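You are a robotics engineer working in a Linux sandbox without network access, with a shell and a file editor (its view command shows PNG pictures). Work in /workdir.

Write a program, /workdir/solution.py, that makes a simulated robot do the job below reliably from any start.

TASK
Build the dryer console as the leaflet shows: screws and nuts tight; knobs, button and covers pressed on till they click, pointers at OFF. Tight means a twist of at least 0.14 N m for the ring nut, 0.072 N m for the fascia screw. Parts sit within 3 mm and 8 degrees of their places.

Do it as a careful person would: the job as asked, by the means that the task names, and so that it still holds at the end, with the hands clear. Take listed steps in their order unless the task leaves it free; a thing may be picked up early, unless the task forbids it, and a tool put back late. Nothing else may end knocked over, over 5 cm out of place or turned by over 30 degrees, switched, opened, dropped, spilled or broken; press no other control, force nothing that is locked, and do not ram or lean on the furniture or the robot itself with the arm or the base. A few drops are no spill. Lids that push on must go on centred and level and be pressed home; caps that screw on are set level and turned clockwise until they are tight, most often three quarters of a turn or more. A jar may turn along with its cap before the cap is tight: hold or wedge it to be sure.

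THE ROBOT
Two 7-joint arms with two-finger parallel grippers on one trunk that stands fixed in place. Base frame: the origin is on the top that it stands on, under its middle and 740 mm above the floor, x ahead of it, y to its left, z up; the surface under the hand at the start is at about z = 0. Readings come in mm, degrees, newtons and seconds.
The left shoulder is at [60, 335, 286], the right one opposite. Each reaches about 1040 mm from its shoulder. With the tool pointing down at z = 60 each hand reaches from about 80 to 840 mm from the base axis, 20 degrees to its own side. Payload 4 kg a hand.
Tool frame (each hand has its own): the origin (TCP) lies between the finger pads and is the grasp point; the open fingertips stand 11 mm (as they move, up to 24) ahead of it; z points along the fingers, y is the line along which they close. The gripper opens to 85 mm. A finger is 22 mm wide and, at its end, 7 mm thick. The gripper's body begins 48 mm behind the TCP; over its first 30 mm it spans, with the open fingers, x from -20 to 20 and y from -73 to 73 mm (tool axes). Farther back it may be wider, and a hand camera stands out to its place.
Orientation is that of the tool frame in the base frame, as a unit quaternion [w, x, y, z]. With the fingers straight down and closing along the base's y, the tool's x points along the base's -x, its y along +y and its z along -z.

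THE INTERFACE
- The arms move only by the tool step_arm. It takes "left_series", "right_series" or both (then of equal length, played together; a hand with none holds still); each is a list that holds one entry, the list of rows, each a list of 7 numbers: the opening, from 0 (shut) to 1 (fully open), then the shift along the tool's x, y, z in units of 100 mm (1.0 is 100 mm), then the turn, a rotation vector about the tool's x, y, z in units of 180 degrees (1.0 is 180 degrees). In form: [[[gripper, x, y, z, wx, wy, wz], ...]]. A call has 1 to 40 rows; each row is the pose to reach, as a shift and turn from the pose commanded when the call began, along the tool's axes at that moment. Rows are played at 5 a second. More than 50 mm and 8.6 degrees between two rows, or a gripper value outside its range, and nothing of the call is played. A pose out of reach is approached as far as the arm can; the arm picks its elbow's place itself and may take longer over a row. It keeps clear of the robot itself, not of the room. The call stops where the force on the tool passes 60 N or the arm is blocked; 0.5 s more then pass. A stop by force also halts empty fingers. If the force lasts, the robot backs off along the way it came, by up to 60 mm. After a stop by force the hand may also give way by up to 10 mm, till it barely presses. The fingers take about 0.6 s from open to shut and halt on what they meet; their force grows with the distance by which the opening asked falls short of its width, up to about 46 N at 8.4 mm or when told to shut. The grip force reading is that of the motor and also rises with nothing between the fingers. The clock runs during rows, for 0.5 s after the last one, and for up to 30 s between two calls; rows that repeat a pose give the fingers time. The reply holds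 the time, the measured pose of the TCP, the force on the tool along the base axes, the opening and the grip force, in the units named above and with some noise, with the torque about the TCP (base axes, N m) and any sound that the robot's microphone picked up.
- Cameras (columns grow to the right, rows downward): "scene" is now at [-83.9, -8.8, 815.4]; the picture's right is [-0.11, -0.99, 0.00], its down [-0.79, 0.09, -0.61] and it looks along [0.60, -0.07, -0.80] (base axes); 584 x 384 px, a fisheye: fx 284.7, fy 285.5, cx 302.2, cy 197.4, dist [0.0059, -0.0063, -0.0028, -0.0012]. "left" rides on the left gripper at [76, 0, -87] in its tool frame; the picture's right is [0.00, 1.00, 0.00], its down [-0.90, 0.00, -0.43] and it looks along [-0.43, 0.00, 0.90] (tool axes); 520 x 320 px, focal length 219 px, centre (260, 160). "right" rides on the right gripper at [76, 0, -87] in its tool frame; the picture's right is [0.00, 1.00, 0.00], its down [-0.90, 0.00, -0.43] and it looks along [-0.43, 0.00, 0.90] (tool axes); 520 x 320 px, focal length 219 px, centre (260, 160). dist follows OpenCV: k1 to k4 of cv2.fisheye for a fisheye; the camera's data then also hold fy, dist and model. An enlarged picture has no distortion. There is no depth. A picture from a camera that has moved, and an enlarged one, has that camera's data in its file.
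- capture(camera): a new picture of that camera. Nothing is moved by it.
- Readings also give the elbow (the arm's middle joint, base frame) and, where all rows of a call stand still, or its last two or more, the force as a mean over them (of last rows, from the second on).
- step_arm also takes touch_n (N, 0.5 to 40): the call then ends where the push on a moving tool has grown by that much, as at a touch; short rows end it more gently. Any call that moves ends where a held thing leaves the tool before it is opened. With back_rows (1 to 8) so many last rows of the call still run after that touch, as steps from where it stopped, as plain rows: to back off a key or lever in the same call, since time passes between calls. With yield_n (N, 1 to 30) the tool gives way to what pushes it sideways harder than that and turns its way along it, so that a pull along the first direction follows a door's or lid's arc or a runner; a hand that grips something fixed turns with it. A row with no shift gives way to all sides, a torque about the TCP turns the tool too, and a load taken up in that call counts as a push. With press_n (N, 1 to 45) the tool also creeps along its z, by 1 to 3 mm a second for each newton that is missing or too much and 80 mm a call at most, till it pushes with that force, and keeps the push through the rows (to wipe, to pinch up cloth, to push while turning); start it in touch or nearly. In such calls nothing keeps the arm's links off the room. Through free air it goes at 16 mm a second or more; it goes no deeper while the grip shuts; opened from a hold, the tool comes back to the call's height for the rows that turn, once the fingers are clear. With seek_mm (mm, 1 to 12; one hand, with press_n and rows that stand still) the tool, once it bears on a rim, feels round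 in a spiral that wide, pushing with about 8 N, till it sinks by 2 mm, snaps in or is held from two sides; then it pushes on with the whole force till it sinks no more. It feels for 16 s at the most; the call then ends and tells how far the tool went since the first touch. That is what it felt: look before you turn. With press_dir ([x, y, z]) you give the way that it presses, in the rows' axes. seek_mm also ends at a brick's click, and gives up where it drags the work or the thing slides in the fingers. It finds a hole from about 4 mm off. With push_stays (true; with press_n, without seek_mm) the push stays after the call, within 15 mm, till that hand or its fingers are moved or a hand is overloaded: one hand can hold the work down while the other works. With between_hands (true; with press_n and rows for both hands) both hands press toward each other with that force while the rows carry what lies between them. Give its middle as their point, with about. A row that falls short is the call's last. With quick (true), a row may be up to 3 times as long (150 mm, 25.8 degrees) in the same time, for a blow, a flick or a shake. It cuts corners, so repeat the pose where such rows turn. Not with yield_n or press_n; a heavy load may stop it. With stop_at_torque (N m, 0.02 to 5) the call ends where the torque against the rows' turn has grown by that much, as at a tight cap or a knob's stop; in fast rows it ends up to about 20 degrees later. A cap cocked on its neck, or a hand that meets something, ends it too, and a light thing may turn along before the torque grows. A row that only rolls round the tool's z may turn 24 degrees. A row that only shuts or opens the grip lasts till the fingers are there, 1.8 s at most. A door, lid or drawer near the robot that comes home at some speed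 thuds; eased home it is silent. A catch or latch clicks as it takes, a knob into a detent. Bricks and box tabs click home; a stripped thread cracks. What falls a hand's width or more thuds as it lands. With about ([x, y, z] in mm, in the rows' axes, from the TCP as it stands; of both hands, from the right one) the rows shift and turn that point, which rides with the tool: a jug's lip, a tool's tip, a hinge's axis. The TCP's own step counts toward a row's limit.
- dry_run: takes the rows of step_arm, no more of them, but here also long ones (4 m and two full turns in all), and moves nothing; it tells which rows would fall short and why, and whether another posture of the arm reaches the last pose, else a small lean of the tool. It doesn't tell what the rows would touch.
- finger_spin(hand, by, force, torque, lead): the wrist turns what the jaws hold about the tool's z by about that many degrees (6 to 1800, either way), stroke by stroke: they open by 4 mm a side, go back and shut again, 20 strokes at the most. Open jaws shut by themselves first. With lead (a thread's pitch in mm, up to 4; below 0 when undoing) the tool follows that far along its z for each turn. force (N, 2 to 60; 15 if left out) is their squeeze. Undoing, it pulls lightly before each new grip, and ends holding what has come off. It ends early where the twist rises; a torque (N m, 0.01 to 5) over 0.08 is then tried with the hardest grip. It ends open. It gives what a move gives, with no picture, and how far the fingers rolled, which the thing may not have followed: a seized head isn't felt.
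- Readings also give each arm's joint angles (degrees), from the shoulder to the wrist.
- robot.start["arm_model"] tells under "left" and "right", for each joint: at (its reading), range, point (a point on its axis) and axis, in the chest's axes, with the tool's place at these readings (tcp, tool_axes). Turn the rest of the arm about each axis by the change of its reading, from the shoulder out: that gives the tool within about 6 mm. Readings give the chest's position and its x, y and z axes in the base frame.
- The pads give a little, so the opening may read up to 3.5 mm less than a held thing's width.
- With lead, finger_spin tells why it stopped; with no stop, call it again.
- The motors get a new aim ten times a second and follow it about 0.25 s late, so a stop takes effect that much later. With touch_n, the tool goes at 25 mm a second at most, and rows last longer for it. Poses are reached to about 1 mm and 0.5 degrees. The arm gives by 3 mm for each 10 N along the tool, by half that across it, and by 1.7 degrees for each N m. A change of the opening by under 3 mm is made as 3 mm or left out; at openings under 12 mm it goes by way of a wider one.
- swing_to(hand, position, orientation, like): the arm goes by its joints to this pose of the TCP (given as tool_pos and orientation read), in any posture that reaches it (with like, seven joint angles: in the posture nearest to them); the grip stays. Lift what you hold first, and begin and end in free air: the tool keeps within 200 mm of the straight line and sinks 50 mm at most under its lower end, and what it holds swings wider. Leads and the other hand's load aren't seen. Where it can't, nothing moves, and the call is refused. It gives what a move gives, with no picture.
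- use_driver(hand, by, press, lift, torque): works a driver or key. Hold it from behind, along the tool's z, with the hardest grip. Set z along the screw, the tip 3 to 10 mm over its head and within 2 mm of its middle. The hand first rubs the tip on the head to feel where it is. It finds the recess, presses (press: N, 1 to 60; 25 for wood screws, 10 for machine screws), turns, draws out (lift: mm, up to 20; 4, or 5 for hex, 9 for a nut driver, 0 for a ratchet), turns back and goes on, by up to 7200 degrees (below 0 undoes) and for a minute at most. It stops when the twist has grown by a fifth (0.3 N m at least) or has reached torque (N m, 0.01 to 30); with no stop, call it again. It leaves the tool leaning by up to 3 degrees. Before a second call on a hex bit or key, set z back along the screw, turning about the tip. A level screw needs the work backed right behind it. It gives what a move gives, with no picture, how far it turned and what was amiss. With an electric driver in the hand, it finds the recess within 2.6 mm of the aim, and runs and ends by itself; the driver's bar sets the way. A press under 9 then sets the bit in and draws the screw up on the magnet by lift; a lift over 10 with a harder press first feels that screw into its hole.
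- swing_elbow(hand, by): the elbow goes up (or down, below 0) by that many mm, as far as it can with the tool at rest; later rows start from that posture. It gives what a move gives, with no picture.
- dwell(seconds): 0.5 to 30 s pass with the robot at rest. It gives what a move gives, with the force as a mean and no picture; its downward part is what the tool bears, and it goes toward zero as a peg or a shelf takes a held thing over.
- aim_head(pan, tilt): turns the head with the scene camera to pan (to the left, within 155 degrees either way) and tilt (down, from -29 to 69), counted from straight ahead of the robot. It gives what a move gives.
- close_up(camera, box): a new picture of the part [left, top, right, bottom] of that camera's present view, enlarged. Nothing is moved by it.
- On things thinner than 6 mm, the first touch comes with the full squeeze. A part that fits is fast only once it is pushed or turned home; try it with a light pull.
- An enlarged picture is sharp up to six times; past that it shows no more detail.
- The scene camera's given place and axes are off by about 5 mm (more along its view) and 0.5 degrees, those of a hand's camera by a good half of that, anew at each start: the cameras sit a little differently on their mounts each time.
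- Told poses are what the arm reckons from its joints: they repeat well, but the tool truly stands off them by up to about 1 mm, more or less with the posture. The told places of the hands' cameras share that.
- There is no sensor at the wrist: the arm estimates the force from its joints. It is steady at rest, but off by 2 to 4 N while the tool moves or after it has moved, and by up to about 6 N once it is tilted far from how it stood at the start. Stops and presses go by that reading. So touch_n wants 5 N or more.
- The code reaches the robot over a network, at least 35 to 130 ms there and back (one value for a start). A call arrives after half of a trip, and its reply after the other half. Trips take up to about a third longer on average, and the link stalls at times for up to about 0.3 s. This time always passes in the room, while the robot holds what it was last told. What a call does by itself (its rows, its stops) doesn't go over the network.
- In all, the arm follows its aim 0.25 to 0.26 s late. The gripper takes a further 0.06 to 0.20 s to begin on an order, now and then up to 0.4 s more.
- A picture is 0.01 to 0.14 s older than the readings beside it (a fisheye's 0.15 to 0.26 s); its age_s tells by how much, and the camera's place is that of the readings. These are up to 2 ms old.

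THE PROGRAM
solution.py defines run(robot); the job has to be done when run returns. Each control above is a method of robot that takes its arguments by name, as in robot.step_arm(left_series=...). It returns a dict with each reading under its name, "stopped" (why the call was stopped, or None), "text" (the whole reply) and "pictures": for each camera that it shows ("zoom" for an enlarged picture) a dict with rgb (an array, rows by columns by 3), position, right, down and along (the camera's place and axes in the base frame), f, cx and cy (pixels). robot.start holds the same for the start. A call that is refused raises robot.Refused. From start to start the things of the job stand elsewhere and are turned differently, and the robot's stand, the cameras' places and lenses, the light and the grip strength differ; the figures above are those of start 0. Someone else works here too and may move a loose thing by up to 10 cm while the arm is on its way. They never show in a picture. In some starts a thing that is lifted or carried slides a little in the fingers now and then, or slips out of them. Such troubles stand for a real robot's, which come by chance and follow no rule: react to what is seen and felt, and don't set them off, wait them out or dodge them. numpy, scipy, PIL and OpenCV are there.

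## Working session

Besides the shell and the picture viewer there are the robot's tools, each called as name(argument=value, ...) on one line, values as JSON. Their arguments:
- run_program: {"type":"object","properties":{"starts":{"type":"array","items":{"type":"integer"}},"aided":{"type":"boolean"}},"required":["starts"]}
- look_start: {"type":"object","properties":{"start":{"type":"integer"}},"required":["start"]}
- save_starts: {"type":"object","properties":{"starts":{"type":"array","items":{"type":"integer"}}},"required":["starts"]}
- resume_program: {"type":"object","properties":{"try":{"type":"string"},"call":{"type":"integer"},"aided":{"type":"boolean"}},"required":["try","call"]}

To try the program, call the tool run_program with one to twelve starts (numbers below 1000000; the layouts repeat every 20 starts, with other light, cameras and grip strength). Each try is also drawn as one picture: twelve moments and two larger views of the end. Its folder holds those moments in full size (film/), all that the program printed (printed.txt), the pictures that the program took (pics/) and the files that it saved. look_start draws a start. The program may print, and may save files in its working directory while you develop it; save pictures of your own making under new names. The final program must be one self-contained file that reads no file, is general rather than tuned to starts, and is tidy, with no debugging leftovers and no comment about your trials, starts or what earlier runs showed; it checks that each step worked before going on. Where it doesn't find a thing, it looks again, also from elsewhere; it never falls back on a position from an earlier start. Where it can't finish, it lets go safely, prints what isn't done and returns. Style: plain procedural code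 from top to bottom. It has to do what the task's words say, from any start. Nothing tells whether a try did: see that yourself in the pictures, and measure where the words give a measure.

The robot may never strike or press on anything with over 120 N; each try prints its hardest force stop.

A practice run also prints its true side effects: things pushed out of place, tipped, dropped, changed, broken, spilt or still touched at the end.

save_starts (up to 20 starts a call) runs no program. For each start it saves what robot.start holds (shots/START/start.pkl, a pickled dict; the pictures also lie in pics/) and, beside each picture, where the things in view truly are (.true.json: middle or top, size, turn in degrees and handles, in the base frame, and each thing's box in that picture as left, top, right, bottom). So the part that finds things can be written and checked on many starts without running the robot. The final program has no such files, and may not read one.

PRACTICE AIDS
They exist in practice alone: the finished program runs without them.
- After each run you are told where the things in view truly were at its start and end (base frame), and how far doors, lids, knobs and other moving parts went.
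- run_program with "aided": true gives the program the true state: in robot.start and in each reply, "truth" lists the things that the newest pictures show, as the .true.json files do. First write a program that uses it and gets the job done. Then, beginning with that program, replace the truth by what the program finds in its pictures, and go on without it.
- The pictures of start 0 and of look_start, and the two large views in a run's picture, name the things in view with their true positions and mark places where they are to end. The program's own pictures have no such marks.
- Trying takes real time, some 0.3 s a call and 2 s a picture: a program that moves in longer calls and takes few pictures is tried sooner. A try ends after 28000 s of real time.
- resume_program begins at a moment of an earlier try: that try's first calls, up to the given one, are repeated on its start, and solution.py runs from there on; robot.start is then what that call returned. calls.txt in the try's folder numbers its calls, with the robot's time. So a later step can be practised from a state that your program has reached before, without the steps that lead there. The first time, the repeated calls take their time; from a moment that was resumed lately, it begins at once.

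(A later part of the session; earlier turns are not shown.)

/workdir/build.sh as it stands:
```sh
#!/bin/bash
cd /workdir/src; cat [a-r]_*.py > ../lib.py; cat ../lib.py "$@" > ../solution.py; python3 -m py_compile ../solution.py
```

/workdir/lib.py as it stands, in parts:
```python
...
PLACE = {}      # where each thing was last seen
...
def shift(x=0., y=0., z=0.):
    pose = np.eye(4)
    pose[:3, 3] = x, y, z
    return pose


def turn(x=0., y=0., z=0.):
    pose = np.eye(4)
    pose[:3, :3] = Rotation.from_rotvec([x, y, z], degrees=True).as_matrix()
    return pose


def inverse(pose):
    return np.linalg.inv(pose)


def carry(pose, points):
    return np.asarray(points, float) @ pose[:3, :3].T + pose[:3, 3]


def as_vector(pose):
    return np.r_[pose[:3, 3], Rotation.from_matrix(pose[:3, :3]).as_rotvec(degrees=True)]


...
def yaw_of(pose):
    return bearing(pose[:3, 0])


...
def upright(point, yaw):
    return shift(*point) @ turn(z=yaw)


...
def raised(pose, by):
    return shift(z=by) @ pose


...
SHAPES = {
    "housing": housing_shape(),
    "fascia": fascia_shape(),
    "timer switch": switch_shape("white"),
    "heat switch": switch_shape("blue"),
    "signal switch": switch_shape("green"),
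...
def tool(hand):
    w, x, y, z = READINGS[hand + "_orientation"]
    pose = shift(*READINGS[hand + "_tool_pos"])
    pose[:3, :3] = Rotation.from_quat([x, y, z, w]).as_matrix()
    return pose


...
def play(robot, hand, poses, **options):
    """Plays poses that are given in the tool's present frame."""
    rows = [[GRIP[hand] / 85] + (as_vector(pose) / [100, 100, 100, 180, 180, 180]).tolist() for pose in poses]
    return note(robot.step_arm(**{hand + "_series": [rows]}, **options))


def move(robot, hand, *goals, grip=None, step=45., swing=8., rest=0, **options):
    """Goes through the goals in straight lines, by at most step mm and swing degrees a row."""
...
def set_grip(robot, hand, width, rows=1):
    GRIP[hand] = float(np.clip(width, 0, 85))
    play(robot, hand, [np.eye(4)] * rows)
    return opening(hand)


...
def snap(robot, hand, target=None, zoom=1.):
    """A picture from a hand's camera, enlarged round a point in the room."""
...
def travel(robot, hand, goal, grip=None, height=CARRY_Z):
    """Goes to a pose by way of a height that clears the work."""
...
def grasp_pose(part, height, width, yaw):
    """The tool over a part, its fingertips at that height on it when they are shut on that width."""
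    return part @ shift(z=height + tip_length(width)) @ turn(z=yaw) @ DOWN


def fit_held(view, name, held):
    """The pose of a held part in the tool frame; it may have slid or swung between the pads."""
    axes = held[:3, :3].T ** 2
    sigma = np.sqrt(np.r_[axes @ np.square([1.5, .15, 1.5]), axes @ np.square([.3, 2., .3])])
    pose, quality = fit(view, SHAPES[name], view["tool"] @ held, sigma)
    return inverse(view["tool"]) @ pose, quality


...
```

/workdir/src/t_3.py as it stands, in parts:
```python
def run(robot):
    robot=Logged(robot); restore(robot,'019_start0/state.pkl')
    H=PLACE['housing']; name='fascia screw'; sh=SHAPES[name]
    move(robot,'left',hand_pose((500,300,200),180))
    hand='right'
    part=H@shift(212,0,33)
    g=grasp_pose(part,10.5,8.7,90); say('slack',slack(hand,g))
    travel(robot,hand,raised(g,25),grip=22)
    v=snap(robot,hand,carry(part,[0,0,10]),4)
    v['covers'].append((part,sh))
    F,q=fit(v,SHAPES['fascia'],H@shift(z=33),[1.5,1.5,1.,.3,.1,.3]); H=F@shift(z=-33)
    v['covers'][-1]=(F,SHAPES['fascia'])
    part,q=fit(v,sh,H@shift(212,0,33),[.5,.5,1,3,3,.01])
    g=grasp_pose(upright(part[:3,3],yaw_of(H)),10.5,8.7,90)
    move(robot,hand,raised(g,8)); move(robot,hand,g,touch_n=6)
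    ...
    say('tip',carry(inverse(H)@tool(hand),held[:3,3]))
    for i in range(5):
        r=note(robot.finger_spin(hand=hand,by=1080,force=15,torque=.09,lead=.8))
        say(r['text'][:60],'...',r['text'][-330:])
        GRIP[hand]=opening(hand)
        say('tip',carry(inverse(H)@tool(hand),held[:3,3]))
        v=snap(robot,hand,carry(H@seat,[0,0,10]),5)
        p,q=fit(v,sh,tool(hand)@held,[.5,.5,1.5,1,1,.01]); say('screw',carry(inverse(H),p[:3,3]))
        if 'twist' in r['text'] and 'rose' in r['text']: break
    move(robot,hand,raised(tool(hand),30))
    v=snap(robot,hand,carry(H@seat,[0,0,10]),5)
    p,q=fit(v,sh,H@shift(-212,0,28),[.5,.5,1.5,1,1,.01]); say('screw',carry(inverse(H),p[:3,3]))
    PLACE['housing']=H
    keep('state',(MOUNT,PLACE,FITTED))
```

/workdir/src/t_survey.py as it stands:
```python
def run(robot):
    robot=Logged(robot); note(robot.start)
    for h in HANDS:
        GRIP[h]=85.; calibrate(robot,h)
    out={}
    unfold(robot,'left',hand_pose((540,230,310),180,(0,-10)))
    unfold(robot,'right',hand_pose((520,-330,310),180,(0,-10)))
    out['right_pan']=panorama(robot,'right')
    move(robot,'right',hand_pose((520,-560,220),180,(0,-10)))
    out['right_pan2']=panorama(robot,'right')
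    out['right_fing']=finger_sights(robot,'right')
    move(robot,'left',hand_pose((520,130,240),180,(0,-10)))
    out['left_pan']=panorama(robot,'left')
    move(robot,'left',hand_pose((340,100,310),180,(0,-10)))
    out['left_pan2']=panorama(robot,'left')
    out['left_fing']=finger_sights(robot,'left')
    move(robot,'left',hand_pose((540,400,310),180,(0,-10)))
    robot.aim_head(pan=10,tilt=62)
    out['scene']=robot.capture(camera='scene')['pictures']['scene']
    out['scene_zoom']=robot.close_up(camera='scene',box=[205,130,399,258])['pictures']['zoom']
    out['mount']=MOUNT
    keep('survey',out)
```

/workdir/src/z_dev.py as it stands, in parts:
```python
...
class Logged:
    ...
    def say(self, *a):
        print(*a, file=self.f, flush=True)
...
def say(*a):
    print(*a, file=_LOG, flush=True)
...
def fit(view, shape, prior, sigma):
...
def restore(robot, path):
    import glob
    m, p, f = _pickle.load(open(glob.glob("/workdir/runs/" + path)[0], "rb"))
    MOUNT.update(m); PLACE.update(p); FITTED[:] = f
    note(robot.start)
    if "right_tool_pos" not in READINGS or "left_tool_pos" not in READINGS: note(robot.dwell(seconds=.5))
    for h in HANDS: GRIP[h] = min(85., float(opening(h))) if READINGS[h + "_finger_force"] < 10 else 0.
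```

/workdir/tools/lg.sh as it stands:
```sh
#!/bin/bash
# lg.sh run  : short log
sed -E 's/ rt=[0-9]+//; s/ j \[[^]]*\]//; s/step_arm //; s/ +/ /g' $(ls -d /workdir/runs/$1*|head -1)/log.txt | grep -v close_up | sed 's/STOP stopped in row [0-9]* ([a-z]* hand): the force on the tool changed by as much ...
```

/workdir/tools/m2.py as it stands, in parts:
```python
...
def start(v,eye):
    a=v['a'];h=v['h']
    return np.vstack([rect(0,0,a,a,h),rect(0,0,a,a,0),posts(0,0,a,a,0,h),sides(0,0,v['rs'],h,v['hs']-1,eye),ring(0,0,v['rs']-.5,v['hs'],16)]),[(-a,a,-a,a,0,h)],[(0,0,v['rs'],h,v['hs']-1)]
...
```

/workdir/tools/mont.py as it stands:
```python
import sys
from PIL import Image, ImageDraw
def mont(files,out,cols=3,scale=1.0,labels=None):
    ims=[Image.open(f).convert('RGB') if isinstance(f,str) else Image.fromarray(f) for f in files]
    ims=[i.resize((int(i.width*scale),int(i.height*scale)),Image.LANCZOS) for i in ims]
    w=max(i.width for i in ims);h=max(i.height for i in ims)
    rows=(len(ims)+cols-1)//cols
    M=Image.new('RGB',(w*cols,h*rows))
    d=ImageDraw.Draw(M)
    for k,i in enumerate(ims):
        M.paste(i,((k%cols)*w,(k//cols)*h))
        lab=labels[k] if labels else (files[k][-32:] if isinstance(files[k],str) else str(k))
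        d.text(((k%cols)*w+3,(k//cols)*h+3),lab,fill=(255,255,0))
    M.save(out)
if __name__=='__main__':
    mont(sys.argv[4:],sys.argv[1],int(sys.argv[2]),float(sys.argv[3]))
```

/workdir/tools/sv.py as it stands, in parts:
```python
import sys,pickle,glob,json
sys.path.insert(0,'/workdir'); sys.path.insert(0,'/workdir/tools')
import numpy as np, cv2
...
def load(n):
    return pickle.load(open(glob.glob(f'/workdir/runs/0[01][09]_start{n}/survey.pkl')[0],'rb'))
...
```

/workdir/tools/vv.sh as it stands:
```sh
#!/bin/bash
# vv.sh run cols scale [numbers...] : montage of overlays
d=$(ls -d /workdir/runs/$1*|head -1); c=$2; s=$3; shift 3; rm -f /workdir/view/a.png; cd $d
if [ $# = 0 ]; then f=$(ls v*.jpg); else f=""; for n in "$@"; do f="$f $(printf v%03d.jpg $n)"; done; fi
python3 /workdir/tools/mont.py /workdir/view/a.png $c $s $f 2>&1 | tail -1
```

```bash
cd /workdir; tools/lg.sh 020 420; tools/vv.sh 020 3 .7
```

```text
1 t=200.3 l 6 [501.1, 298.7, 199.1] F [-0.8, 0.6, 1.6] w 23.5 0.0 
slack 40.589735678311065
2 t=203.4 r 13 [473.7, 77.7, 92.7] F [0.4, -1.2, 1.1] w 22.1 0.1 
 fit v001 fascia q=0.79 pose [ 514.59 -130.62 34. 0.1 0.07 101.09] d [ 0.9 0.42 0.85 0.18 -0.03 -0.15]
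 fit v001 fascia screw q=0.83 pose [473.86 77.61 33.99 -0.12 -0.4 101.09] d [ 0.18 -0.11 -0.12 -0.43 -0.11 0. ]
4 t=205.1 r 1 [473.8, 77.4, 76.2] F [0.5, -0.9, 0.6] w 22.1 0.1 
5 t=206.0 r 1 {'touch_n': 6} [474.1, 77.6, 69.4] F [0.2, -1.2, 0.4] w 22.1 0.1 
6 t=207.1 r 1 [474.3, 77.9, 70.9] F [-0.6, -0.9, 2.1] w 0.0 35.9 
width 0.0
7 t=208.0 r 4 [473.7, 77.7, 78.5] F [-1.6, -2.3, -1.0] w 0.0 36.9 STOP stopped in row 3 (right hand): the held thing left the tool; the commanded pose is now the
8 t=211.0 r 12 [555.5, -339.4, 86.6] F [0.3, -2.4, -0.9] w 0.0 37.0 
 fit v002 fascia screw q=0.00 pose [ 554.94 -339.48 49.74 0.35 -0.08 101.14] d [ 0. 0. 0. 0. 0. -0.]
held [-0.62 0. 36.9 ] [-0. 0. -1.]
 fit v002 fascia q=0.88 pose [ 514.32 -130.02 33.51 0.13 0.1 100.86] d [ 0.64 0.15 -0.49 0.04 -0. -0.23]
10 t=212.0 r 1 [555.3, -337.1, 78.2] F [1.3, -1.9, -1.1] w 0.0 36.8 
11 t=212.9 r 1 {'touch_n': 6} [554.9, -338.3, 67.9] F [0.1, -2.5, 0.6] w 0.0 37.4 
tip [-212.48 0.11 30.61]
12 t=215.0 finger_spin r {'by': 1080, 'force': 15, 'torque': 0.09, 'lead': 0.8} [555.0, -338.2, 68.2] F [0.0, -2.4, 0.6] w 0.0 36.7 STOP the jaws are shut, and hold nothing fingers rolled:0.0 strokes:0
time: 215.0
left_tool_pos: [501.1, 298.8, 199.2]
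left_orient ... 0
right_finger_force: 36.7
right_joint angles: [-8.4, 42.0, -12.1, 94.4, 12.2, 45.0, 1.5]
right_elbow: [336.7, -376.0, 600.1]
chest position: [-0.0, -0.1, 285.8]
chest axes: [[1.0, 0.0, 0.0], [0.0, 1.0, 0.0], [0.0, 0.0, 1.0]]
head pan, tilt: [-6.6, 52.8]
fingers rolled: 0.0
strokes: 0
stopped: the jaws are shut, and hold nothing
tip [-212.4 -0. 30.91]
 fit v003 fascia screw q=0.00 pose [ 554.34 -338.62 31.3 -0.12 0.16 100.74] d [ 0. 0. 0. -0. -0. 0.]
screw [-212.4 -0. 30.91]
14 t=217.2 finger_spin r {'by': 1080, 'force': 15, 'torque': 0.09, 'lead': 0.8} [555.0, -338.2, 68.2] F [0.0, -2.4, 0.6] w 0.0 37.0 STOP the jaws are shut, and hold nothing fingers rolled:0.0 strokes:0
time: 217.2
left_tool_pos: [501.1, 298.8, 199.2]
left_orient ... 0
right_finger_force: 37.0
right_joint angles: [-8.4, 42.0, -12.1, 94.4, 12.2, 45.0, 1.5]
right_elbow: [336.7, -376.0, 600.1]
chest position: [-0.0, -0.1, 285.8]
chest axes: [[1.0, 0.0, 0.0], [0.0, 1.0, 0.0], [0.0, 0.0, 1.0]]
head pan, tilt: [-6.6, 52.8]
fingers rolled: 0.0
strokes: 0
stopped: the jaws are shut, and hold nothing
tip [-212.4 -0. 30.91]
 fit v004 fascia screw q=0.00 pose [ 554.34 -338.62 31.3 -0.12 0.16 100.74] d [ 0. 0. 0. -0. -0. 0.]
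screw [-212.4 -0. 30.91]
16 t=219.3 finger_spin r {'by': 1080, 'force': 15, 'torque': 0.09, 'lead': 0.8} [555.0, -338.2, 68.2] F [0.0, -2.4, 0.6] w 0.0 36.4 STOP the jaws are shut, and hold nothing fingers rolled:0.0 strokes:0
time: 219.3
left_tool_pos: [501.1, 298.8, 199.2]
left_orient ... 0
right_finger_force: 36.4
right_joint angles: [-8.4, 42.0, -12.1, 94.4, 12.2, 45.0, 1.5]
right_elbow: [336.7, -376.0, 600.1]
chest position: [-0.0, -0.1, 285.8]
chest axes: [[1.0, 0.0, 0.0], [0.0, 1.0, 0.0], [0.0, 0.0, 1.0]]
head pan, tilt: [-6.6, 52.8]
fingers rolled: 0.0
strokes: 0
stopped: the jaws are shut, and hold nothing
tip [-212.4 -0. 30.91]
 fit v005 fascia screw q=0.00 pose [ 554.34 -338.62 31.3 -0.12 0.16 100.74] d [ 0. 0. 0. -0. -0. 0.]
screw [-212.4 -0. 30.91]
18 t=221.5 finger_spin r {'by': 1080, 'force': 15, 'torque': 0.09, 'lead': 0.8} [555.1, -338.2, 68.2] F [0.0, -2.3, 0.6] w 0.0 36.5 STOP the jaws are shut, and hold nothing fingers rolled:0.0 strokes:0
time: 221.5
left_tool_pos: [501.1, 298.8, 199.2]
left_orient ... 0
right_finger_force: 36.5
right_joint angles: [-8.4, 42.0, -12.1, 94.4, 12.2, 45.0, 1.5]
right_elbow: [336.7, -376.0, 600.1]
chest position: [-0.0, -0.1, 285.8]
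chest axes: [[1.0, 0.0, 0.0], [0.0, 1.0, 0.0], [0.0, 0.0, 1.0]]
head pan, tilt: [-6.6, 52.8]
fingers rolled: 0.0
strokes: 0
stopped: the jaws are shut, and hold nothing
tip [-212.42 -0.1 30.91]
 fit v006 fascia screw q=0.00 pose [ 554.44 -338.62 31.3 -0.12 0.16 100.74] d [ 0. 0. 0. -0. -0. 0.]
screw [-212.42 -0.1 30.91]
20 t=223.6 finger_spin r {'by': 1080, 'force': 15, 'torque': 0.09, 'lead': 0.8} [555.1, -338.2, 68.2] F [0.0, -2.4, 0.6] w 0.0 36.7 STOP the jaws are shut, and hold nothing fingers rolled:0.0 strokes:0
time: 223.6
left_tool_pos: [501.1, 298.8, 199.2]
left_orient ... 0
right_finger_force: 36.7
right_joint angles: [-8.4, 42.0, -12.1, 94.4, 12.2, 45.0, 1.5]
right_elbow: [336.7, -376.0, 600.1]
chest position: [-0.0, -0.1, 285.8]
chest axes: [[1.0, 0.0, 0.0], [0.0, 1.0, 0.0], [0.0, 0.0, 1.0]]
head pan, tilt: [-6.6, 52.8]
fingers rolled: 0.0
strokes: 0
stopped: the jaws are shut, and hold nothing
tip [-212.42 -0.1 30.91]
 fit v007 fascia screw q=0.00 pose [ 554.44 -338.62 31.3 -0.12 0.16 100.74] d [ 0. 0. 0. -0. -0. 0.]
screw [-212.42 -0.1 30.91]
22 t=224.6 r 1 [554.8, -337.9, 98.4] F [1.4, -1.3, -0.7] w 0.0 36.9 
 fit v008 fascia screw q=0.17 pose [ 554.91 -337.94 24.39 0.34 0.64 100.86] d [ 0.16 -0.71 -4. 0.48 0.16 -0. ]
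screw [-211.84 -0.71 24. ]
```

View /workdir/view/a.png

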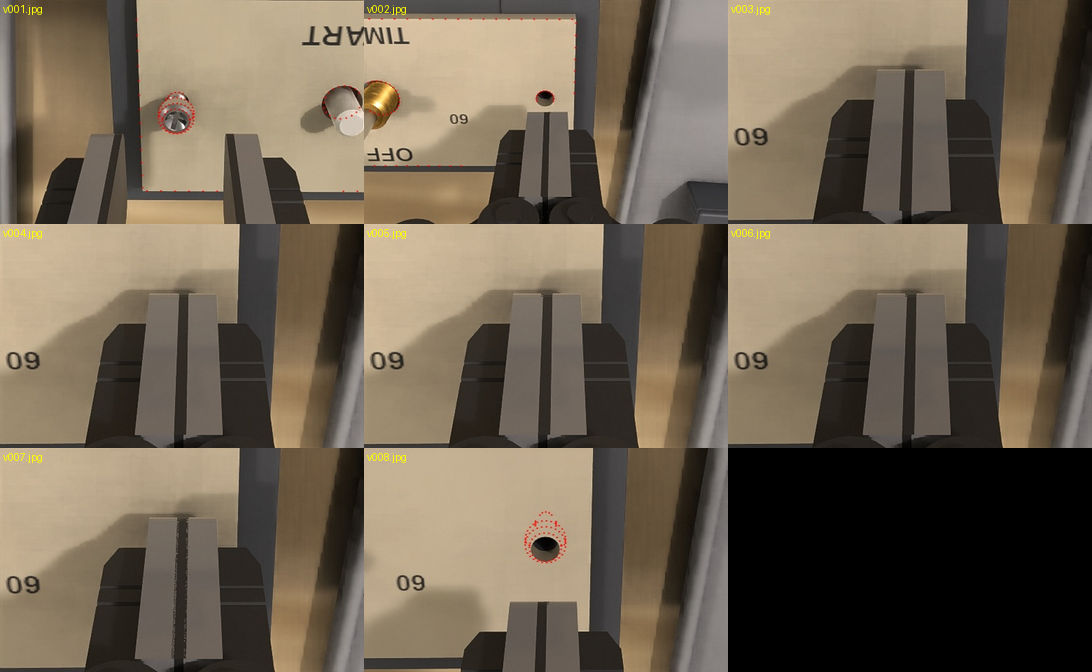

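```bash
cd /workdir; sed -i 's/,10.5,8.7,90)/,6.5,8.7,90)/g; s/say(r\[.text.\]\[:60\],.\.\.\..,r\[.text.\]\[-330:\])/pass/' src/t_3.py; sed -i "s/if 'twist' in r\['text'\] and 'rose' in r\['text'\]: break/if r['stopped']: break/" src/t_3.py; ./build.sh z_dev.py t_3.py
```

```text
(no output)
```

resume_program(try="019_start0", call=140)

```text
start 0: the program ran to its end; ended at 435 s after 19 calls; force stops 0; side effects: none; picture: runs/021_start0/film.png
truly, at the start (base frame, mm): console housing middle [508.0, -134.0, 17.0], turned 99.0 degrees; timer switch middle [632.0, -508.0, 32.0], turned 96.0 degrees; heat switch middle [560.0, -515.0, 32.0], turned 96.0 degrees; signal switch middle [704.0, -500.0, 32.0], turned 96.0 degrees; buzzer middle [697.0, -415.0, 17.0], turned 96.0 degrees; time display middle [623.0, -423.0, 21.0], turned 96.0 degrees; start switch middle [554.0, -431.0, 26.0], turned 96.0 degrees; console fascia middle [673.0, -126.0, 19.0], turned 93.0 degrees; ring nut middle [628.0, 233.0, 8.0], turned 95.0 degrees; control knob middle [632.0, 177.0, 17.0], turned 95.0 degrees; ring nut middle [562.0, 228.0, 8.0], turned 95.0 degrees; control knob middle [566.0, 171.0, 17.0], turned 95.0 degrees; ring nut middle [496.0, 223.0, 8.0], turned 95.0 degrees; control knob middle [501.0, 166.0, 17.0], turned 95.0 degrees; start button middle [412.0, 203.0, 11.0], turned 38.0 degrees; fascia screw middle [304.0, 197.0, 4.0], turned -21.0 degrees
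truly, at the end (base frame, mm): console housing middle [512.0, -132.0, 17.0], turned 101.0 degrees; timer switch middle [539.0, -285.0, 33.0], turned 101.0 degrees; heat switch middle [525.0, -213.0, 33.0], turned 102.0 degrees; signal switch middle [511.0, -141.0, 33.0], turned 102.0 degrees; time display middle [489.0, -26.0, 22.0], turned 101.0 degrees; start switch middle [481.0, 33.0, 27.0], turned 101.0 degrees; console fascia middle [512.0, -131.0, 36.0], turned 101.0 degrees; control knob middle [632.0, 177.0, 17.0], turned 95.0 degrees; control knob middle [566.0, 171.0, 17.0], turned 95.0 degrees; control knob middle [501.0, 166.0, 17.0], turned 95.0 degrees; fascia screw middle [553.0, -340.0, 35.0], turned 64.0 degrees; end cover middle [475.0, -522.0, 15.0], turned 96.0 degrees; end cover middle [465.0, -438.0, 15.0], turned 96.0 degrees; switch tray middle [577.0, -468.0, 6.0], turned 96.0 degrees; console screwdriver middle [518.0, 286.0, 19.0], turned -175.0 degrees; knob tray middle [503.0, 226.0, 9.0], turned 95.0 degrees
```

```bash
cd /workdir; tools/lg.sh 021 320; tools/vv.sh 021 3 .7
```

```text
1 t=200.3 l 6 [501.1, 298.7, 199.1] F [-0.8, 0.6, 1.6] w 23.5 0.0 
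slack 40.10775191413629
2 t=203.4 r 13 [474.2, 77.6, 89.0] F [0.4, -0.6, 1.0] w 22.1 0.0 
 fit v001 fascia q=0.78 pose [ 513.35 -130.16 32.99 -0.04 -0.04 101.13] d [ 1.59 1.55 -0.16 0.03 0.01 -0.11]
 fit v001 fascia screw q=0.84 pose [472.66 78. 32.83 0.71 0.36 101.13] d [ 0.1 -0.27 -0.14 0.68 -0.28 -0. ]
4 t=205.2 r 1 [472.1, 78.5, 71.9] F [0.4, -1.3, 0.1] w 22.1 0.1 
5 t=206.0 r 1 {'touch_n': 6} [472.0, 77.6, 63.1] F [0.2, -1.3, -0.9] w 22.1 0.1 
6 t=207.0 r 1 [471.9, 77.7, 63.1] F [0.1, -1.5, -0.8] w 8.7 46.0 
width 8.7
7 t=208.2 r 3 [472.3, 77.4, 78.4] F [-1.0, -3.2, -1.4] w 8.7 45.9 
8 t=211.2 r 12 [553.4, -338.8, 78.9] F [-0.5, -2.1, -1.2] w 8.7 45.9 
 fit v002 fascia screw q=0.69 pose [ 555.29 -338.28 49.16 -0.77 -0.89 101.25] d [ 0.02 -0.8 0.57 -0.88 0.01 -0. ]
held [ 1.72 -0.02 29.7 ] [-0.01 0. -1. ]
 fit v002 fascia q=0.86 pose [ 513.1 -129.8 33.49 0. 0.06 101. ] d [ 0.4 0.18 0.5 0.09 0.03 -0.13]
10 t=212.1 r 1 [551.4, -337.8, 70.5] F [-0.1, -1.8, 0.0] w 8.7 46.2 
11 t=213.3 r 1 {'touch_n': 6} [551.3, -339.1, 62.7] F [-3.7, -2.5, 1.2] w 8.7 45.6 TOUCH
tip [-213.18 1.07 32.38]
12 t=286.8 finger_spin r {'by': 1080, 'force': 15, 'torque': 0.09, 'lead': 0.8} [552.9, -339.1, 62.5] F [2.2, -3.4, -1.0] w 14.3 0.1 fingers rolled:940.0 strokes:6
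tip [-211.85 2.15 32.2 ]
 fit v003 fascia screw q=0.75 pose [ 551.26 -338.59 32.88 0.17 0.6 -119.08] d [ 0.45 0.07 0.07 0.16 0.28 -0. ]
screw [-212.24 2.39 32.27]
14 t=359.5 finger_spin r {'by': 1080, 'force': 15, 'torque': 0.09, 'lead': 0.8} [552.3, -339.6, 62.8] F [-1.0, -3.0, -0.7] w 14.3 0.1 fingers rolled:546.0 strokes:7
tip [-213.22 -0.22 32.5 ]
 fit v004 fascia screw q=0.71 pose [ 554.35 -338.72 31.46 0.25 -0.52 103.55] d [ 0.24 -0.39 -1.66 0.38 -0.1 0. ]
screw [-212.95 -0.61 30.85]
16 t=434.3 finger_spin r {'by': 1080, 'force': 15, 'torque': 0.09, 'lead': 0.8} [552.8, -339.1, 62.6] F [0.2, -2.5, -0.6] w 14.3 0.1 STOP the twist at the wrist rose to the torque asked for fingers rolled:583.0 strokes:9
tip [-214.54 0.15 32.3 ]
 fit v005 fascia screw q=0.70 pose [ 554.29 -340.52 30.15 -0.14 -0.31 34.71] d [ 0.25 -0.28 -2.76 0.24 0.14 -0. ]
screw [-214.71 -0.22 29.54]
18 t=435.3 r 1 [552.8, -339.0, 93.1] F [0.7, -1.3, 0.9] w 14.3 0.0 
 fit v006 fascia screw q=0.53 pose [ 552.99 -338.16 28.45 -0.63 -0.86 101. ] d [-0.14 0.61 -0.15 -0.97 -0.08 -0. ]
screw [-212.14 0.61 27.85]
```

View /workdir/view/a.png

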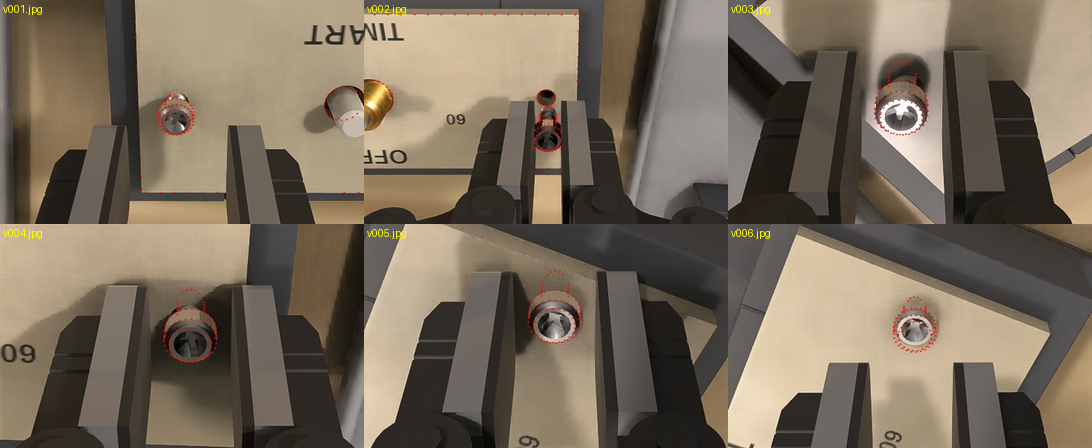

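```bash
cd /workdir; tail -3 runs/021_start0/calls.txt
cat > src/t_4.py <<'EOF'
def run(robot):
    robot=Logged(robot); restore(robot,'021_start0/state.pkl')
    H=PLACE['housing']; name='end cover'; sh=SHAPES[name]; hand='right'
    # cover on the +X end
    part=upright((465,-438,4),96)
    g=grasp_pose(part,12,36,90)
    travel(robot,hand,raised(g,45),grip=54)
    v=snap(robot,hand,carry(part,[0,0,20]),2.2)
    part,q=fit(v,sh,part,[2,2,1,.3,.3,2]); part=upright([*part[:2,3],4.],yaw_of(part))
    g=grasp_pose(part,12,36,90)
    move(robot,hand,raised(g,20)); move(robot,hand,g,touch_n=8); say('w',set_grip(robot,hand,0))
    held=inverse(tool(hand))@part; held[1,3]=0
    seat=shift(212,0,26)
    travel(robot,hand,raised(H@seat@inverse(held),25),height=125)
    v=snap(robot,hand,carry(H@seat,[0,0,25]),1.5)
    held,q=fit_held(v,name,held); v['covers'].append((v['tool']@held,sh))
    F,q=fit(v,SHAPES['fascia'],H@shift(z=33),[1.5,1.5,1.,.3,.1,.3]); H=F@shift(z=-33); H[2,3]=0
    goal=H@seat@inverse(held)
    move(robot,hand,raised(goal,9)); move(robot,hand,raised(goal,2),touch_n=6)
    say('at',as_vector(inverse(H@seat)@tool(hand)@held))
    set_grip(robot,hand,50,2); move(robot,hand,raised(tool(hand),40))
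    v=snap(robot,hand,carry(H@seat,[0,0,20]),2); v['covers']+=[(H,SHAPES['housing']),(F,SHAPES['fascia'])]
    p,q=fit(v,sh,H@seat@shift(z=5),[1,1,3,2,2,1]); say('cover',as_vector(inverse(H@seat)@p))
    top=grasp_pose(H@seat,22,0,90)
    move(robot,hand,raised(top,20),grip=0); move(robot,hand,raised(top,9))
    for d in np.arange(7,-14,-2.):
        r=move(robot,hand,raised(top,d),rest=1); say('asked',d,'got',as_vector(inverse(top)@tool(hand))[:3],r['right_force'],r.get('heard'))
        if r['right_force'][2]>48: break
    move(robot,hand,raised(top,40),step=5)
    v=snap(robot,hand,carry(H@seat,[0,0,20]),2); v['covers']+=[(H,SHAPES['housing']),(F,SHAPES['fascia'])]
    p,q=fit(v,sh,H@seat,[1,1,3,2,2,1]); say('cover',as_vector(inverse(H@seat)@p))
    # torque curve of the screw
    part=H@shift(-212,0,27.5); sh=SHAPES['fascia screw']
    g=grasp_pose(part,11.3,8.7,150)
    travel(robot,hand,raised(g,20),grip=20)
    v=snap(robot,hand,carry(part,[0,0,10]),4); v['covers'].append((F,SHAPES['fascia']))
    part,q=fit(v,sh,part,[1.5,1.5,.3,.3,.3,.01]); part=upright([*part[:2,3],27.5],yaw_of(H))
    g=grasp_pose(part,11.3,8.7,150)
    move(robot,hand,raised(g,6)); move(robot,hand,raised(g,-3),touch_n=6); move(robot,hand,raised(tool(hand),1))
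    say('w',set_grip(robot,hand,0))
    for i in range(40):
        r=play(robot,hand,[turn(z=4)]*3); say('   torque',4*i+4,r['right_wrist_torque'],r.get('heard'))
    set_grip(robot,hand,20); move(robot,hand,raised(tool(hand),40))
    v=snap(robot,hand,carry(part,[0,0,10]),2)
    F,q=fit(v,SHAPES['fascia'],H@shift(z=33),[4.5,4.5,1.,.3,.1,2])
EOF
./build.sh z_dev.py t_4.py
```

```text
157 434.4 s close_up
158 435.3 s step_arm
159 435.3 s close_up
```

resume_program(try="021_start0", call=158)

```text
start 0: the program ran to its end; ended at 520 s after 74 calls; force stops 0; side effects: none; picture: runs/022_start0/film.png
truly, at the start (base frame, mm): console housing middle [508.0, -134.0, 17.0], turned 99.0 degrees; timer switch middle [632.0, -508.0, 32.0], turned 96.0 degrees; heat switch middle [560.0, -515.0, 32.0], turned 96.0 degrees; signal switch middle [704.0, -500.0, 32.0], turned 96.0 degrees; buzzer middle [697.0, -415.0, 17.0], turned 96.0 degrees; time display middle [623.0, -423.0, 21.0], turned 96.0 degrees; start switch middle [554.0, -431.0, 26.0], turned 96.0 degrees; console fascia middle [673.0, -126.0, 19.0], turned 93.0 degrees; ring nut middle [628.0, 233.0, 8.0], turned 95.0 degrees; control knob middle [632.0, 177.0, 17.0], turned 95.0 degrees; ring nut middle [562.0, 228.0, 8.0], turned 95.0 degrees; control knob middle [566.0, 171.0, 17.0], turned 95.0 degrees; ring nut middle [496.0, 223.0, 8.0], turned 95.0 degrees; control knob middle [501.0, 166.0, 17.0], turned 95.0 degrees; start button middle [412.0, 203.0, 11.0], turned 38.0 degrees; fascia screw middle [304.0, 197.0, 4.0], turned -21.0 degrees
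truly, at the end (base frame, mm): console housing middle [511.0, -132.0, 17.0], turned 101.0 degrees; timer switch middle [538.0, -284.0, 33.0], turned 101.0 degrees; heat switch middle [524.0, -213.0, 33.0], turned 102.0 degrees; signal switch middle [510.0, -141.0, 33.0], turned 101.0 degrees; time display middle [488.0, -26.0, 22.0], turned 101.0 degrees; start switch middle [479.0, 33.0, 27.0], turned 100.0 degrees; console fascia middle [511.0, -131.0, 36.0], turned 101.0 degrees; control knob middle [632.0, 177.0, 17.0], turned 95.0 degrees; control knob middle [566.0, 171.0, 17.0], turned 95.0 degrees; control knob middle [501.0, 166.0, 17.0], turned 95.0 degrees; fascia screw middle [552.0, -340.0, 35.0], turned 60.0 degrees; end cover middle [475.0, -522.0, 15.0], turned 96.0 degrees; end cover middle [471.0, 76.0, 37.0], turned 101.0 degrees; switch tray middle [577.0, -468.0, 6.0], turned 96.0 degrees; console screwdriver middle [518.0, 286.0, 19.0], turned -175.0 degrees; knob tray middle [503.0, 226.0, 9.0], turned 95.0 degrees
```

```bash
cd /workdir; tools/lg.sh 022 200 | grep -v '^[0-9]* t=[0-9.]* r [23] \[' | awk '/torque/{printf "%s ", $2":"$5$6$7; next} {print}'; tools/vv.sh 022 3 .7
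```

```text
1 t=437.8 r 10 [464.8, -438.0, 83.9] F [0.3, 0.8, -0.5] w 54.3 0.2 
 fit v001 end cover q=0.78 pose [ 465.64 -437.56 3.65 0.02 -0.2 96.24] d [ 0.37 -0.68 -0.35 -0.12 -0.13 0.24]
3 t=438.8 r 1 [465.7, -437.9, 59.5] F [-0.2, -1.9, 0.5] w 54.3 0.0 
4 t=440.1 r 1 {'touch_n': 8} [465.3, -437.4, 38.9] F [0.2, -2.6, -0.4] w 54.3 0.1 
5 t=441.8 r 1 [465.2, -437.4, 39.0] F [-0.3, -3.3, -0.9] w 36.1 45.3 
w 36.1
6 t=445.7 r 15 [471.5, 79.1, 84.8] F [1.1, -1.5, -0.2] w 36.1 45.5 
 fit v002 end cover q=0.79 pose [472.63 79.54 50.43 -0.32 -0.38 100.84] d [-0.03 -0.66 0.35 -0.45 -0.01 -0.12]
 fit v002 fascia q=0.78 pose [ 511. -129.42 33.26 0.12 0.2 101.27] d [ 0.77 1.99 -0.23 0.16 -0. 0.26]
8 t=446.6 r 1 [469.2, 77.4, 70.3] F [0.9, -3.2, 0.5] w 36.1 45.4 
9 t=447.6 r 1 {'touch_n': 6} [469.4, 77.3, 67.8] F [-0.5, -0.9, -3.2] w 36.1 45.3 TOUCH
at [-1.2 -0.46 7.25 -0.3 0.04 0.26]
11 t=449.6 r 1 [468.5, 77.3, 108.3] F [0.0, -0.7, -0.1] w 50.1 0.1 
 fit v003 end cover q=0.76 pose [470.58 77.69 29.29 -0.96 -1.07 101.49] d [-0.98 -0.84 -1.61 -1.46 0.03 0.23]
cover [-0.98 -0.84 3.39 -1.46 0.03 0.23]
13 t=451.0 r 1 [469.8, 78.6, 91.8] F [0.1, -0.3, -1.0] w 0.0 36.6 
14 t=451.7 r 1 [470.2, 79.4, 81.4] F [-0.2, -1.0, 1.4] w 0.0 37.3 
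asked 7.0 got [-0.02 0.45 -6.6 ] [0.1, -0.5, 1.4] None
asked 5.0 got [ 0.13 0.27 -4.7 ] [0.5, 0.1, 2.1] None
asked 3.0 got [ 0.68 -0.44 -3.81] [-0.2, -0.7, 1.7] None
asked 1.0 got [-0.88 0.27 -1.8 ] [-0.1, -1.6, 3.4] None
asked -1.0 got [-0.59 0.33 -1.7 ] [-3.0, -3.9, 10.0] None
asked -3.0 got [-0.55 0.13 -1.6 ] [-5.6, -6.0, 16.0] None
asked -5.0 got [-1.08 0.23 -0.6 ] [-10.0, -10.3, 26.4] snap
asked -7.0 got [-0.8 0.39 -0.6 ] [-16.6, -15.3, 38.3] None
asked -9.0 got [-0.74 0.09 -0.5 ] [-19.8, -20.6, 53.8] None
24 t=462.6 r 8 [473.8, 81.1, 81.1] F [-0.6, -3.2, 0.4] w 0.0 36.9 
 fit v004 end cover q=0.83 pose [470.56 77.42 27.36 -0.37 -0.27 101.03] d [-1.24 -0.77 1.46 -0.59 0.08 -0.24]
cover [-1.24 -0.77 1.46 -0.59 0.08 -0.24]
26 t=465.7 r 12 [552.4, -338.4, 84.2] F [0.0, -1.6, 0.4] w 19.9 0.1 
 fit v005 fascia screw q=0.88 pose [ 552.48 -338.84 27.66 0.13 0.18 101.27] d [-1.48 0.22 0.06 -0.01 -0.01 -0. ]
28 t=466.6 r 1 [552.6, -338.6, 69.3] F [1.2, -2.0, -0.5] w 19.9 0.0 
29 t=467.9 r 1 {'touch_n': 6} [551.7, -338.0, 62.6] F [0.7, -1.0, 0.7] w 19.9 0.1 TOUCH
30 t=468.6 r 1 [551.9, -337.9, 63.4] F [1.0, -0.7, 0.0] w 19.9 0.0 
31 t=469.8 r 1 [552.6, -338.4, 63.6] F [3.7, -1.7, -0.4] w 8.7 45.6 
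w 8.7
4:0.1]None 8:0.1]None 12:0.15]None 16:0.02]None 20:0.07]None 24:0.14]None 28:0.05]None 32:0.06]None 36:0.19]None 40:0.18]None 44:0.28]None 48:0.24]None 52:0.14]None 56:0.06]None 60:0.07]None 64:0.1]None 68:0.13]None 72:-0.01]None 76:0.08]None 80:0.19]None 84:0.08]None 88:0.0]None 92:0.14]None 96:0.13]None 100:0.17]None 104:0.22]None 108:0.21]None 112:0.18]None 116:0.1]None 120:0.23]None 124:0.12]None 128:0.2]None 132:0.01]None 136:0.03]None 140:0.07]None 144:0.03]None 148:0.0]None 152:0.01]None 156:0.02]None 160:0.01]None 72 t=519.2 r 1 [551.8, -339.1, 62.9] F [1.2, -1.6, 1.2] w 20.4 0.0 
73 t=520.0 r 1 [551.1, -338.9, 103.2] F [-1.2, -1.3, 0.0] w 20.4 0.0 
 fit v006 fascia q=0.69 pose [ 511.72 -129.82 33.63 0.04 0.13 101.3 ] d [-0.53 -0.63 0.63 -0.1 0.02 0.04]
```

View /workdir/view/a.png

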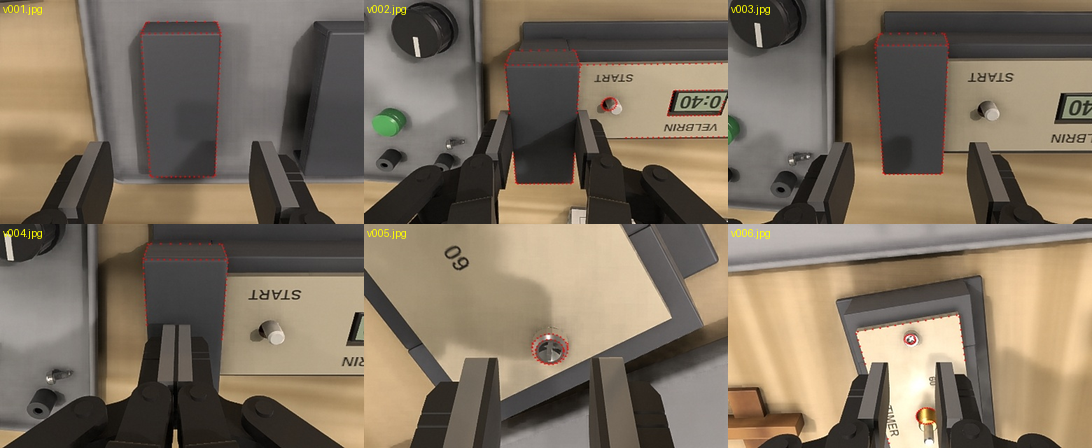

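```bash
cd /workdir; tools/lg.sh 022 200 | sed -n '/w 8.7$/,$p' | paste - - | cut -c1-150 | sed -n '2,44p' | awk '{$1="";print}' | cut -c1-140; grep -n "torque" runs/015_start0/log.txt | head -5 | cut -c1-300
```

```text
 4 [-0.04, -0.06, 0.1] None 33 t=472.1 r 3 [552.6, -338.5, 63.6] F [1.8, -0.3, -1.2] w 8.4 46.2
 8 [-0.15, -0.08, 0.1] None 34 t=473.3 r 3 [552.7, -338.5, 63.6] F [2.0, -0.1, -1.7] w 8.7 45.6
 12 [-0.1, 0.07, 0.15] None 35 t=474.4 r 3 [552.6, -338.7, 63.6] F [2.1, 1.4, -1.0] w 8.7 45.6
 16 [-0.25, -0.02, 0.02] None 36 t=475.6 r 3 [552.6, -338.8, 63.6] F [1.4, -0.3, -0.9] w 8.7 46.1
 20 [0.11, 0.05, 0.07] None 37 t=476.8 r 3 [552.7, -338.7, 63.6] F [0.0, -0.8, -1.9] w 8.7 46.1
 24 [0.07, -0.22, 0.14] None 38 t=477.9 r 3 [552.5, -339.0, 63.6] F [3.1, -1.1, -0.4] w 8.7 45.7
 28 [0.16, 0.12, 0.05] None 39 t=479.1 r 3 [552.4, -339.1, 63.6] F [1.4, -2.7, -0.2] w 8.7 46.3
 32 [0.36, 0.06, 0.06] None 40 t=480.3 r 3 [552.6, -339.0, 63.5] F [1.7, -1.1, -0.9] w 8.7 45.4
 36 [0.08, 0.1, 0.19] None 41 t=481.4 r 3 [552.5, -339.0, 63.5] F [7.0, -1.9, -0.9] w 8.7 45.6
 40 [0.16, 0.49, 0.18] None 42 t=482.6 r 3 [552.3, -339.2, 63.5] F [3.0, -3.0, -0.1] w 8.7 45.4
 44 [0.36, 0.11, 0.28] None 43 t=483.8 r 3 [552.2, -339.3, 63.5] F [1.6, -1.2, 0.3] w 8.7 46.1
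 48 [0.04, 0.11, 0.24] None 44 t=484.9 r 3 [552.4, -339.2, 63.5] F [0.4, -0.7, 0.6] w 8.7 45.9
 52 [-0.15, -0.06, 0.14] None 45 t=486.1 r 3 [552.4, -339.2, 63.5] F [0.5, -1.5, -0.1] w 8.7 45.7
 56 [0.1, -0.03, 0.06] None 46 t=487.3 r 3 [552.3, -339.2, 63.5] F [2.4, -3.1, 0.0] w 8.7 45.8
 60 [0.48, -0.28, 0.07] None 47 t=488.4 r 3 [552.3, -339.2, 63.5] F [-0.4, -3.4, -0.2] w 8.7 46.0
 64 [-0.03, -0.29, 0.1] None 48 t=489.6 r 3 [552.2, -339.2, 63.5] F [2.1, -4.0, -0.3] w 8.7 45.9
 68 [0.27, -0.03, 0.13] None 49 t=490.8 r 3 [552.2, -339.1, 63.5] F [2.2, -3.3, 0.5] w 8.7 45.5
 72 [0.09, 0.09, -0.01] None 50 t=491.9 r 3 [552.2, -339.2, 63.4] F [2.8, -4.8, 0.4] w 8.7 45.9
 76 [0.11, 0.13, 0.08] None 51 t=493.1 r 3 [552.2, -339.2, 63.3] F [0.6, -3.3, 0.9] w 8.7 45.6
 80 [0.05, -0.17, 0.19] None 52 t=494.2 r 3 [552.2, -339.1, 63.3] F [0.2, -5.6, 0.0] w 8.7 46.0
 84 [0.33, -0.13, 0.08] None 53 t=495.4 r 3 [552.1, -339.2, 63.2] F [0.8, -2.6, -0.6] w 8.7 46.0
 88 [-0.12, 0.02, 0.0] None 54 t=496.6 r 3 [552.0, -339.1, 63.2] F [-0.1, -1.3, 0.3] w 8.7 45.3
 92 [0.17, -0.18, 0.14] None 55 t=497.7 r 3 [552.1, -339.1, 63.2] F [-0.2, 0.0, -0.1] w 8.7 45.7
 96 [-0.04, -0.19, 0.13] None 56 t=498.9 r 3 [552.1, -339.1, 63.2] F [-1.2, -2.1, -0.4] w 8.4 45.6
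 100 [-0.19, -0.3, 0.17] None 57 t=500.1 r 3 [552.2, -339.1, 63.2] F [0.2, -3.5, 0.6] w 8.7 46.3
 104 [0.08, -0.06, 0.22] None 58 t=501.2 r 3 [552.1, -339.1, 63.2] F [1.4, -1.5, 0.0] w 8.7 46.0
 108 [0.08, 0.08, 0.21] None 59 t=502.4 r 3 [552.1, -339.1, 63.2] F [0.0, -1.4, 0.2] w 8.7 45.8
 112 [0.15, -0.16, 0.18] None 60 t=503.5 r 3 [552.1, -339.1, 63.2] F [1.7, -2.1, -0.7] w 8.7 46.3
 116 [0.32, 0.22, 0.1] None 61 t=504.7 r 3 [552.1, -339.1, 63.1] F [0.6, -4.2, -0.5] w 8.7 45.0
 120 [0.25, 0.02, 0.23] None 62 t=505.9 r 3 [552.1, -339.1, 63.1] F [0.6, -3.2, -0.9] w 8.7 45.4
 124 [0.07, 0.07, 0.12] None 63 t=507.8 r 3 [551.9, -339.0, 63.0] F [0.4, -0.6, 0.5] w 8.7 45.8
 128 [0.12, -0.02, 0.2] None 64 t=508.9 r 3 [551.9, -339.0, 63.1] F [0.2, -2.1, -1.2] w 8.7 45.9
 132 [0.3, -0.08, 0.01] None 65 t=510.1 r 3 [552.0, -339.1, 63.1] F [-1.1, -2.4, 1.0] w 8.7 45.6
 136 [0.26, -0.32, 0.03] None 66 t=511.3 r 3 [551.9, -339.0, 63.1] F [-0.8, -0.2, 2.2] w 8.7 45.8
 140 [-0.1, -0.2, 0.07] None 67 t=512.4 r 3 [551.9, -339.0, 63.2] F [-0.1, 0.0, 0.6] w 8.7 46.0
 144 [-0.1, -0.15, 0.03] None 68 t=513.6 r 3 [551.9, -338.9, 63.2] F [0.8, 1.1, -0.3] w 8.7 46.4
 148 [-0.27, 0.05, 0.0] None 69 t=514.8 r 3 [551.9, -338.9, 63.2] F [-0.2, -1.8, -0.6] w 8.7 46.1
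 152 [0.15, -0.06, 0.01] None 70 t=515.9 r 3 [552.0, -339.1, 63.3] F [0.7, -1.8, 0.0] w 8.7 45.8
 156 [0.18, -0.01, 0.02] None 71 t=517.1 r 3 [551.9, -339.1, 63.3] F [1.7, 0.1, 0.1] w 8.7 45.9
 160 [0.03, 0.1, 0.01] None 72 t=519.2 r 1 [551.8, -339.1, 62.9] F [1.2, -1.6, 1.2] w 20.4 0.0
 t=520.0 r 1 [551.1, -338.9, 103.2] F [-1.2, -1.3, 0.0] w 20.4 0.0 fit v006 fascia q=0.69 pose [ 511.72 -129.82 33.63 0.04 0.13 101.3 ] d [-
19:12 t=242.5 rt=165 finger_spin l  {'by': 1080, 'force': 15, 'torque': 0.17, 'lead': 1.0} [516.5, -140.4, 67.3] F [-1.8, 0.9, 1.1] w 32.8 0.0 j [32, 66, -40, 51, 37, 73, 165]  fingers rolled:960.0 strokes:6
23:14 t=312.0 rt=331 finger_spin l  {'by': 1080, 'force': 15, 'torque': 0.17, 'lead': 1.0} [515.1, -140.6, 65.9] F [-1.3, 1.3, 0.4] w 32.5 0.1 j [33, 65, -37, 52, 36, 72, 156]  fingers rolled:890.0 strokes:6
```

```bash
cd /workdir; cat > /tmp/a.py <<'EOF'
import sys; sys.path.insert(0,'/workdir/tools')
from sv import *
P=pickle.load(open('/workdir/view/pans.pkl','rb'))
ims=[]
for n in (1,5,8,10,11,14):
    im=P[n]['left_pan2']['rgb'].copy(); cv2.putText(im,str(n),(10,40),0,1.3,(255,0,0),2); ims.append(im)
mont(ims,'/workdir/view/a.png',2,.75)
s=pickle.load(open('/workdir/shots/0/start.pkl','rb'))
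print([j['range'] for j in s['arm_model']['left']['joints']] if 'joints' in s['arm_model']['left'] else s['arm_model']['left'])
EOF
python3 /tmp/a.py | cut -c1-1500
```

```text
{'at': [4.47, 23.47, -34.23, 90.84, 13.79, 69.92, 138.77], 'range': [[-175.0, 175.0], [-126.0, 126.0], [-175.0, 175.0], [2.0, 145.0], [-175.0, 175.0], [-117.0, 117.0], [-175.0, 175.0]], 'point': [[60.0, 330.0, -128.3], [60.4, 335.4, 0.0], [144.5, 335.2, 193.0], [224.3, 323.7, 387.4], [367.8, 189.6, 317.4], [442.5, 123.8, 281.1], [442.5, 123.6, 113.6]], 'axis': [[0.0, 0.0, -1.0], [0.0779, 0.997, 0.0], [0.3971, -0.031, 0.9173], [0.5788, 0.7841, -0.224], [0.7064, -0.6193, -0.3428], [0.6592, 0.7519, -0.0001], [0.0004, -0.0005, -1.0]], 'slides': [False, False, False, False, False, False, False], 'tcp': [442.6, 123.5, -28.4], 'tool_axes': [[-1.0, 0.0002, -0.0004], [0.0002, 1.0, -0.0005], [0.0004, -0.0005, -1.0]]}
```

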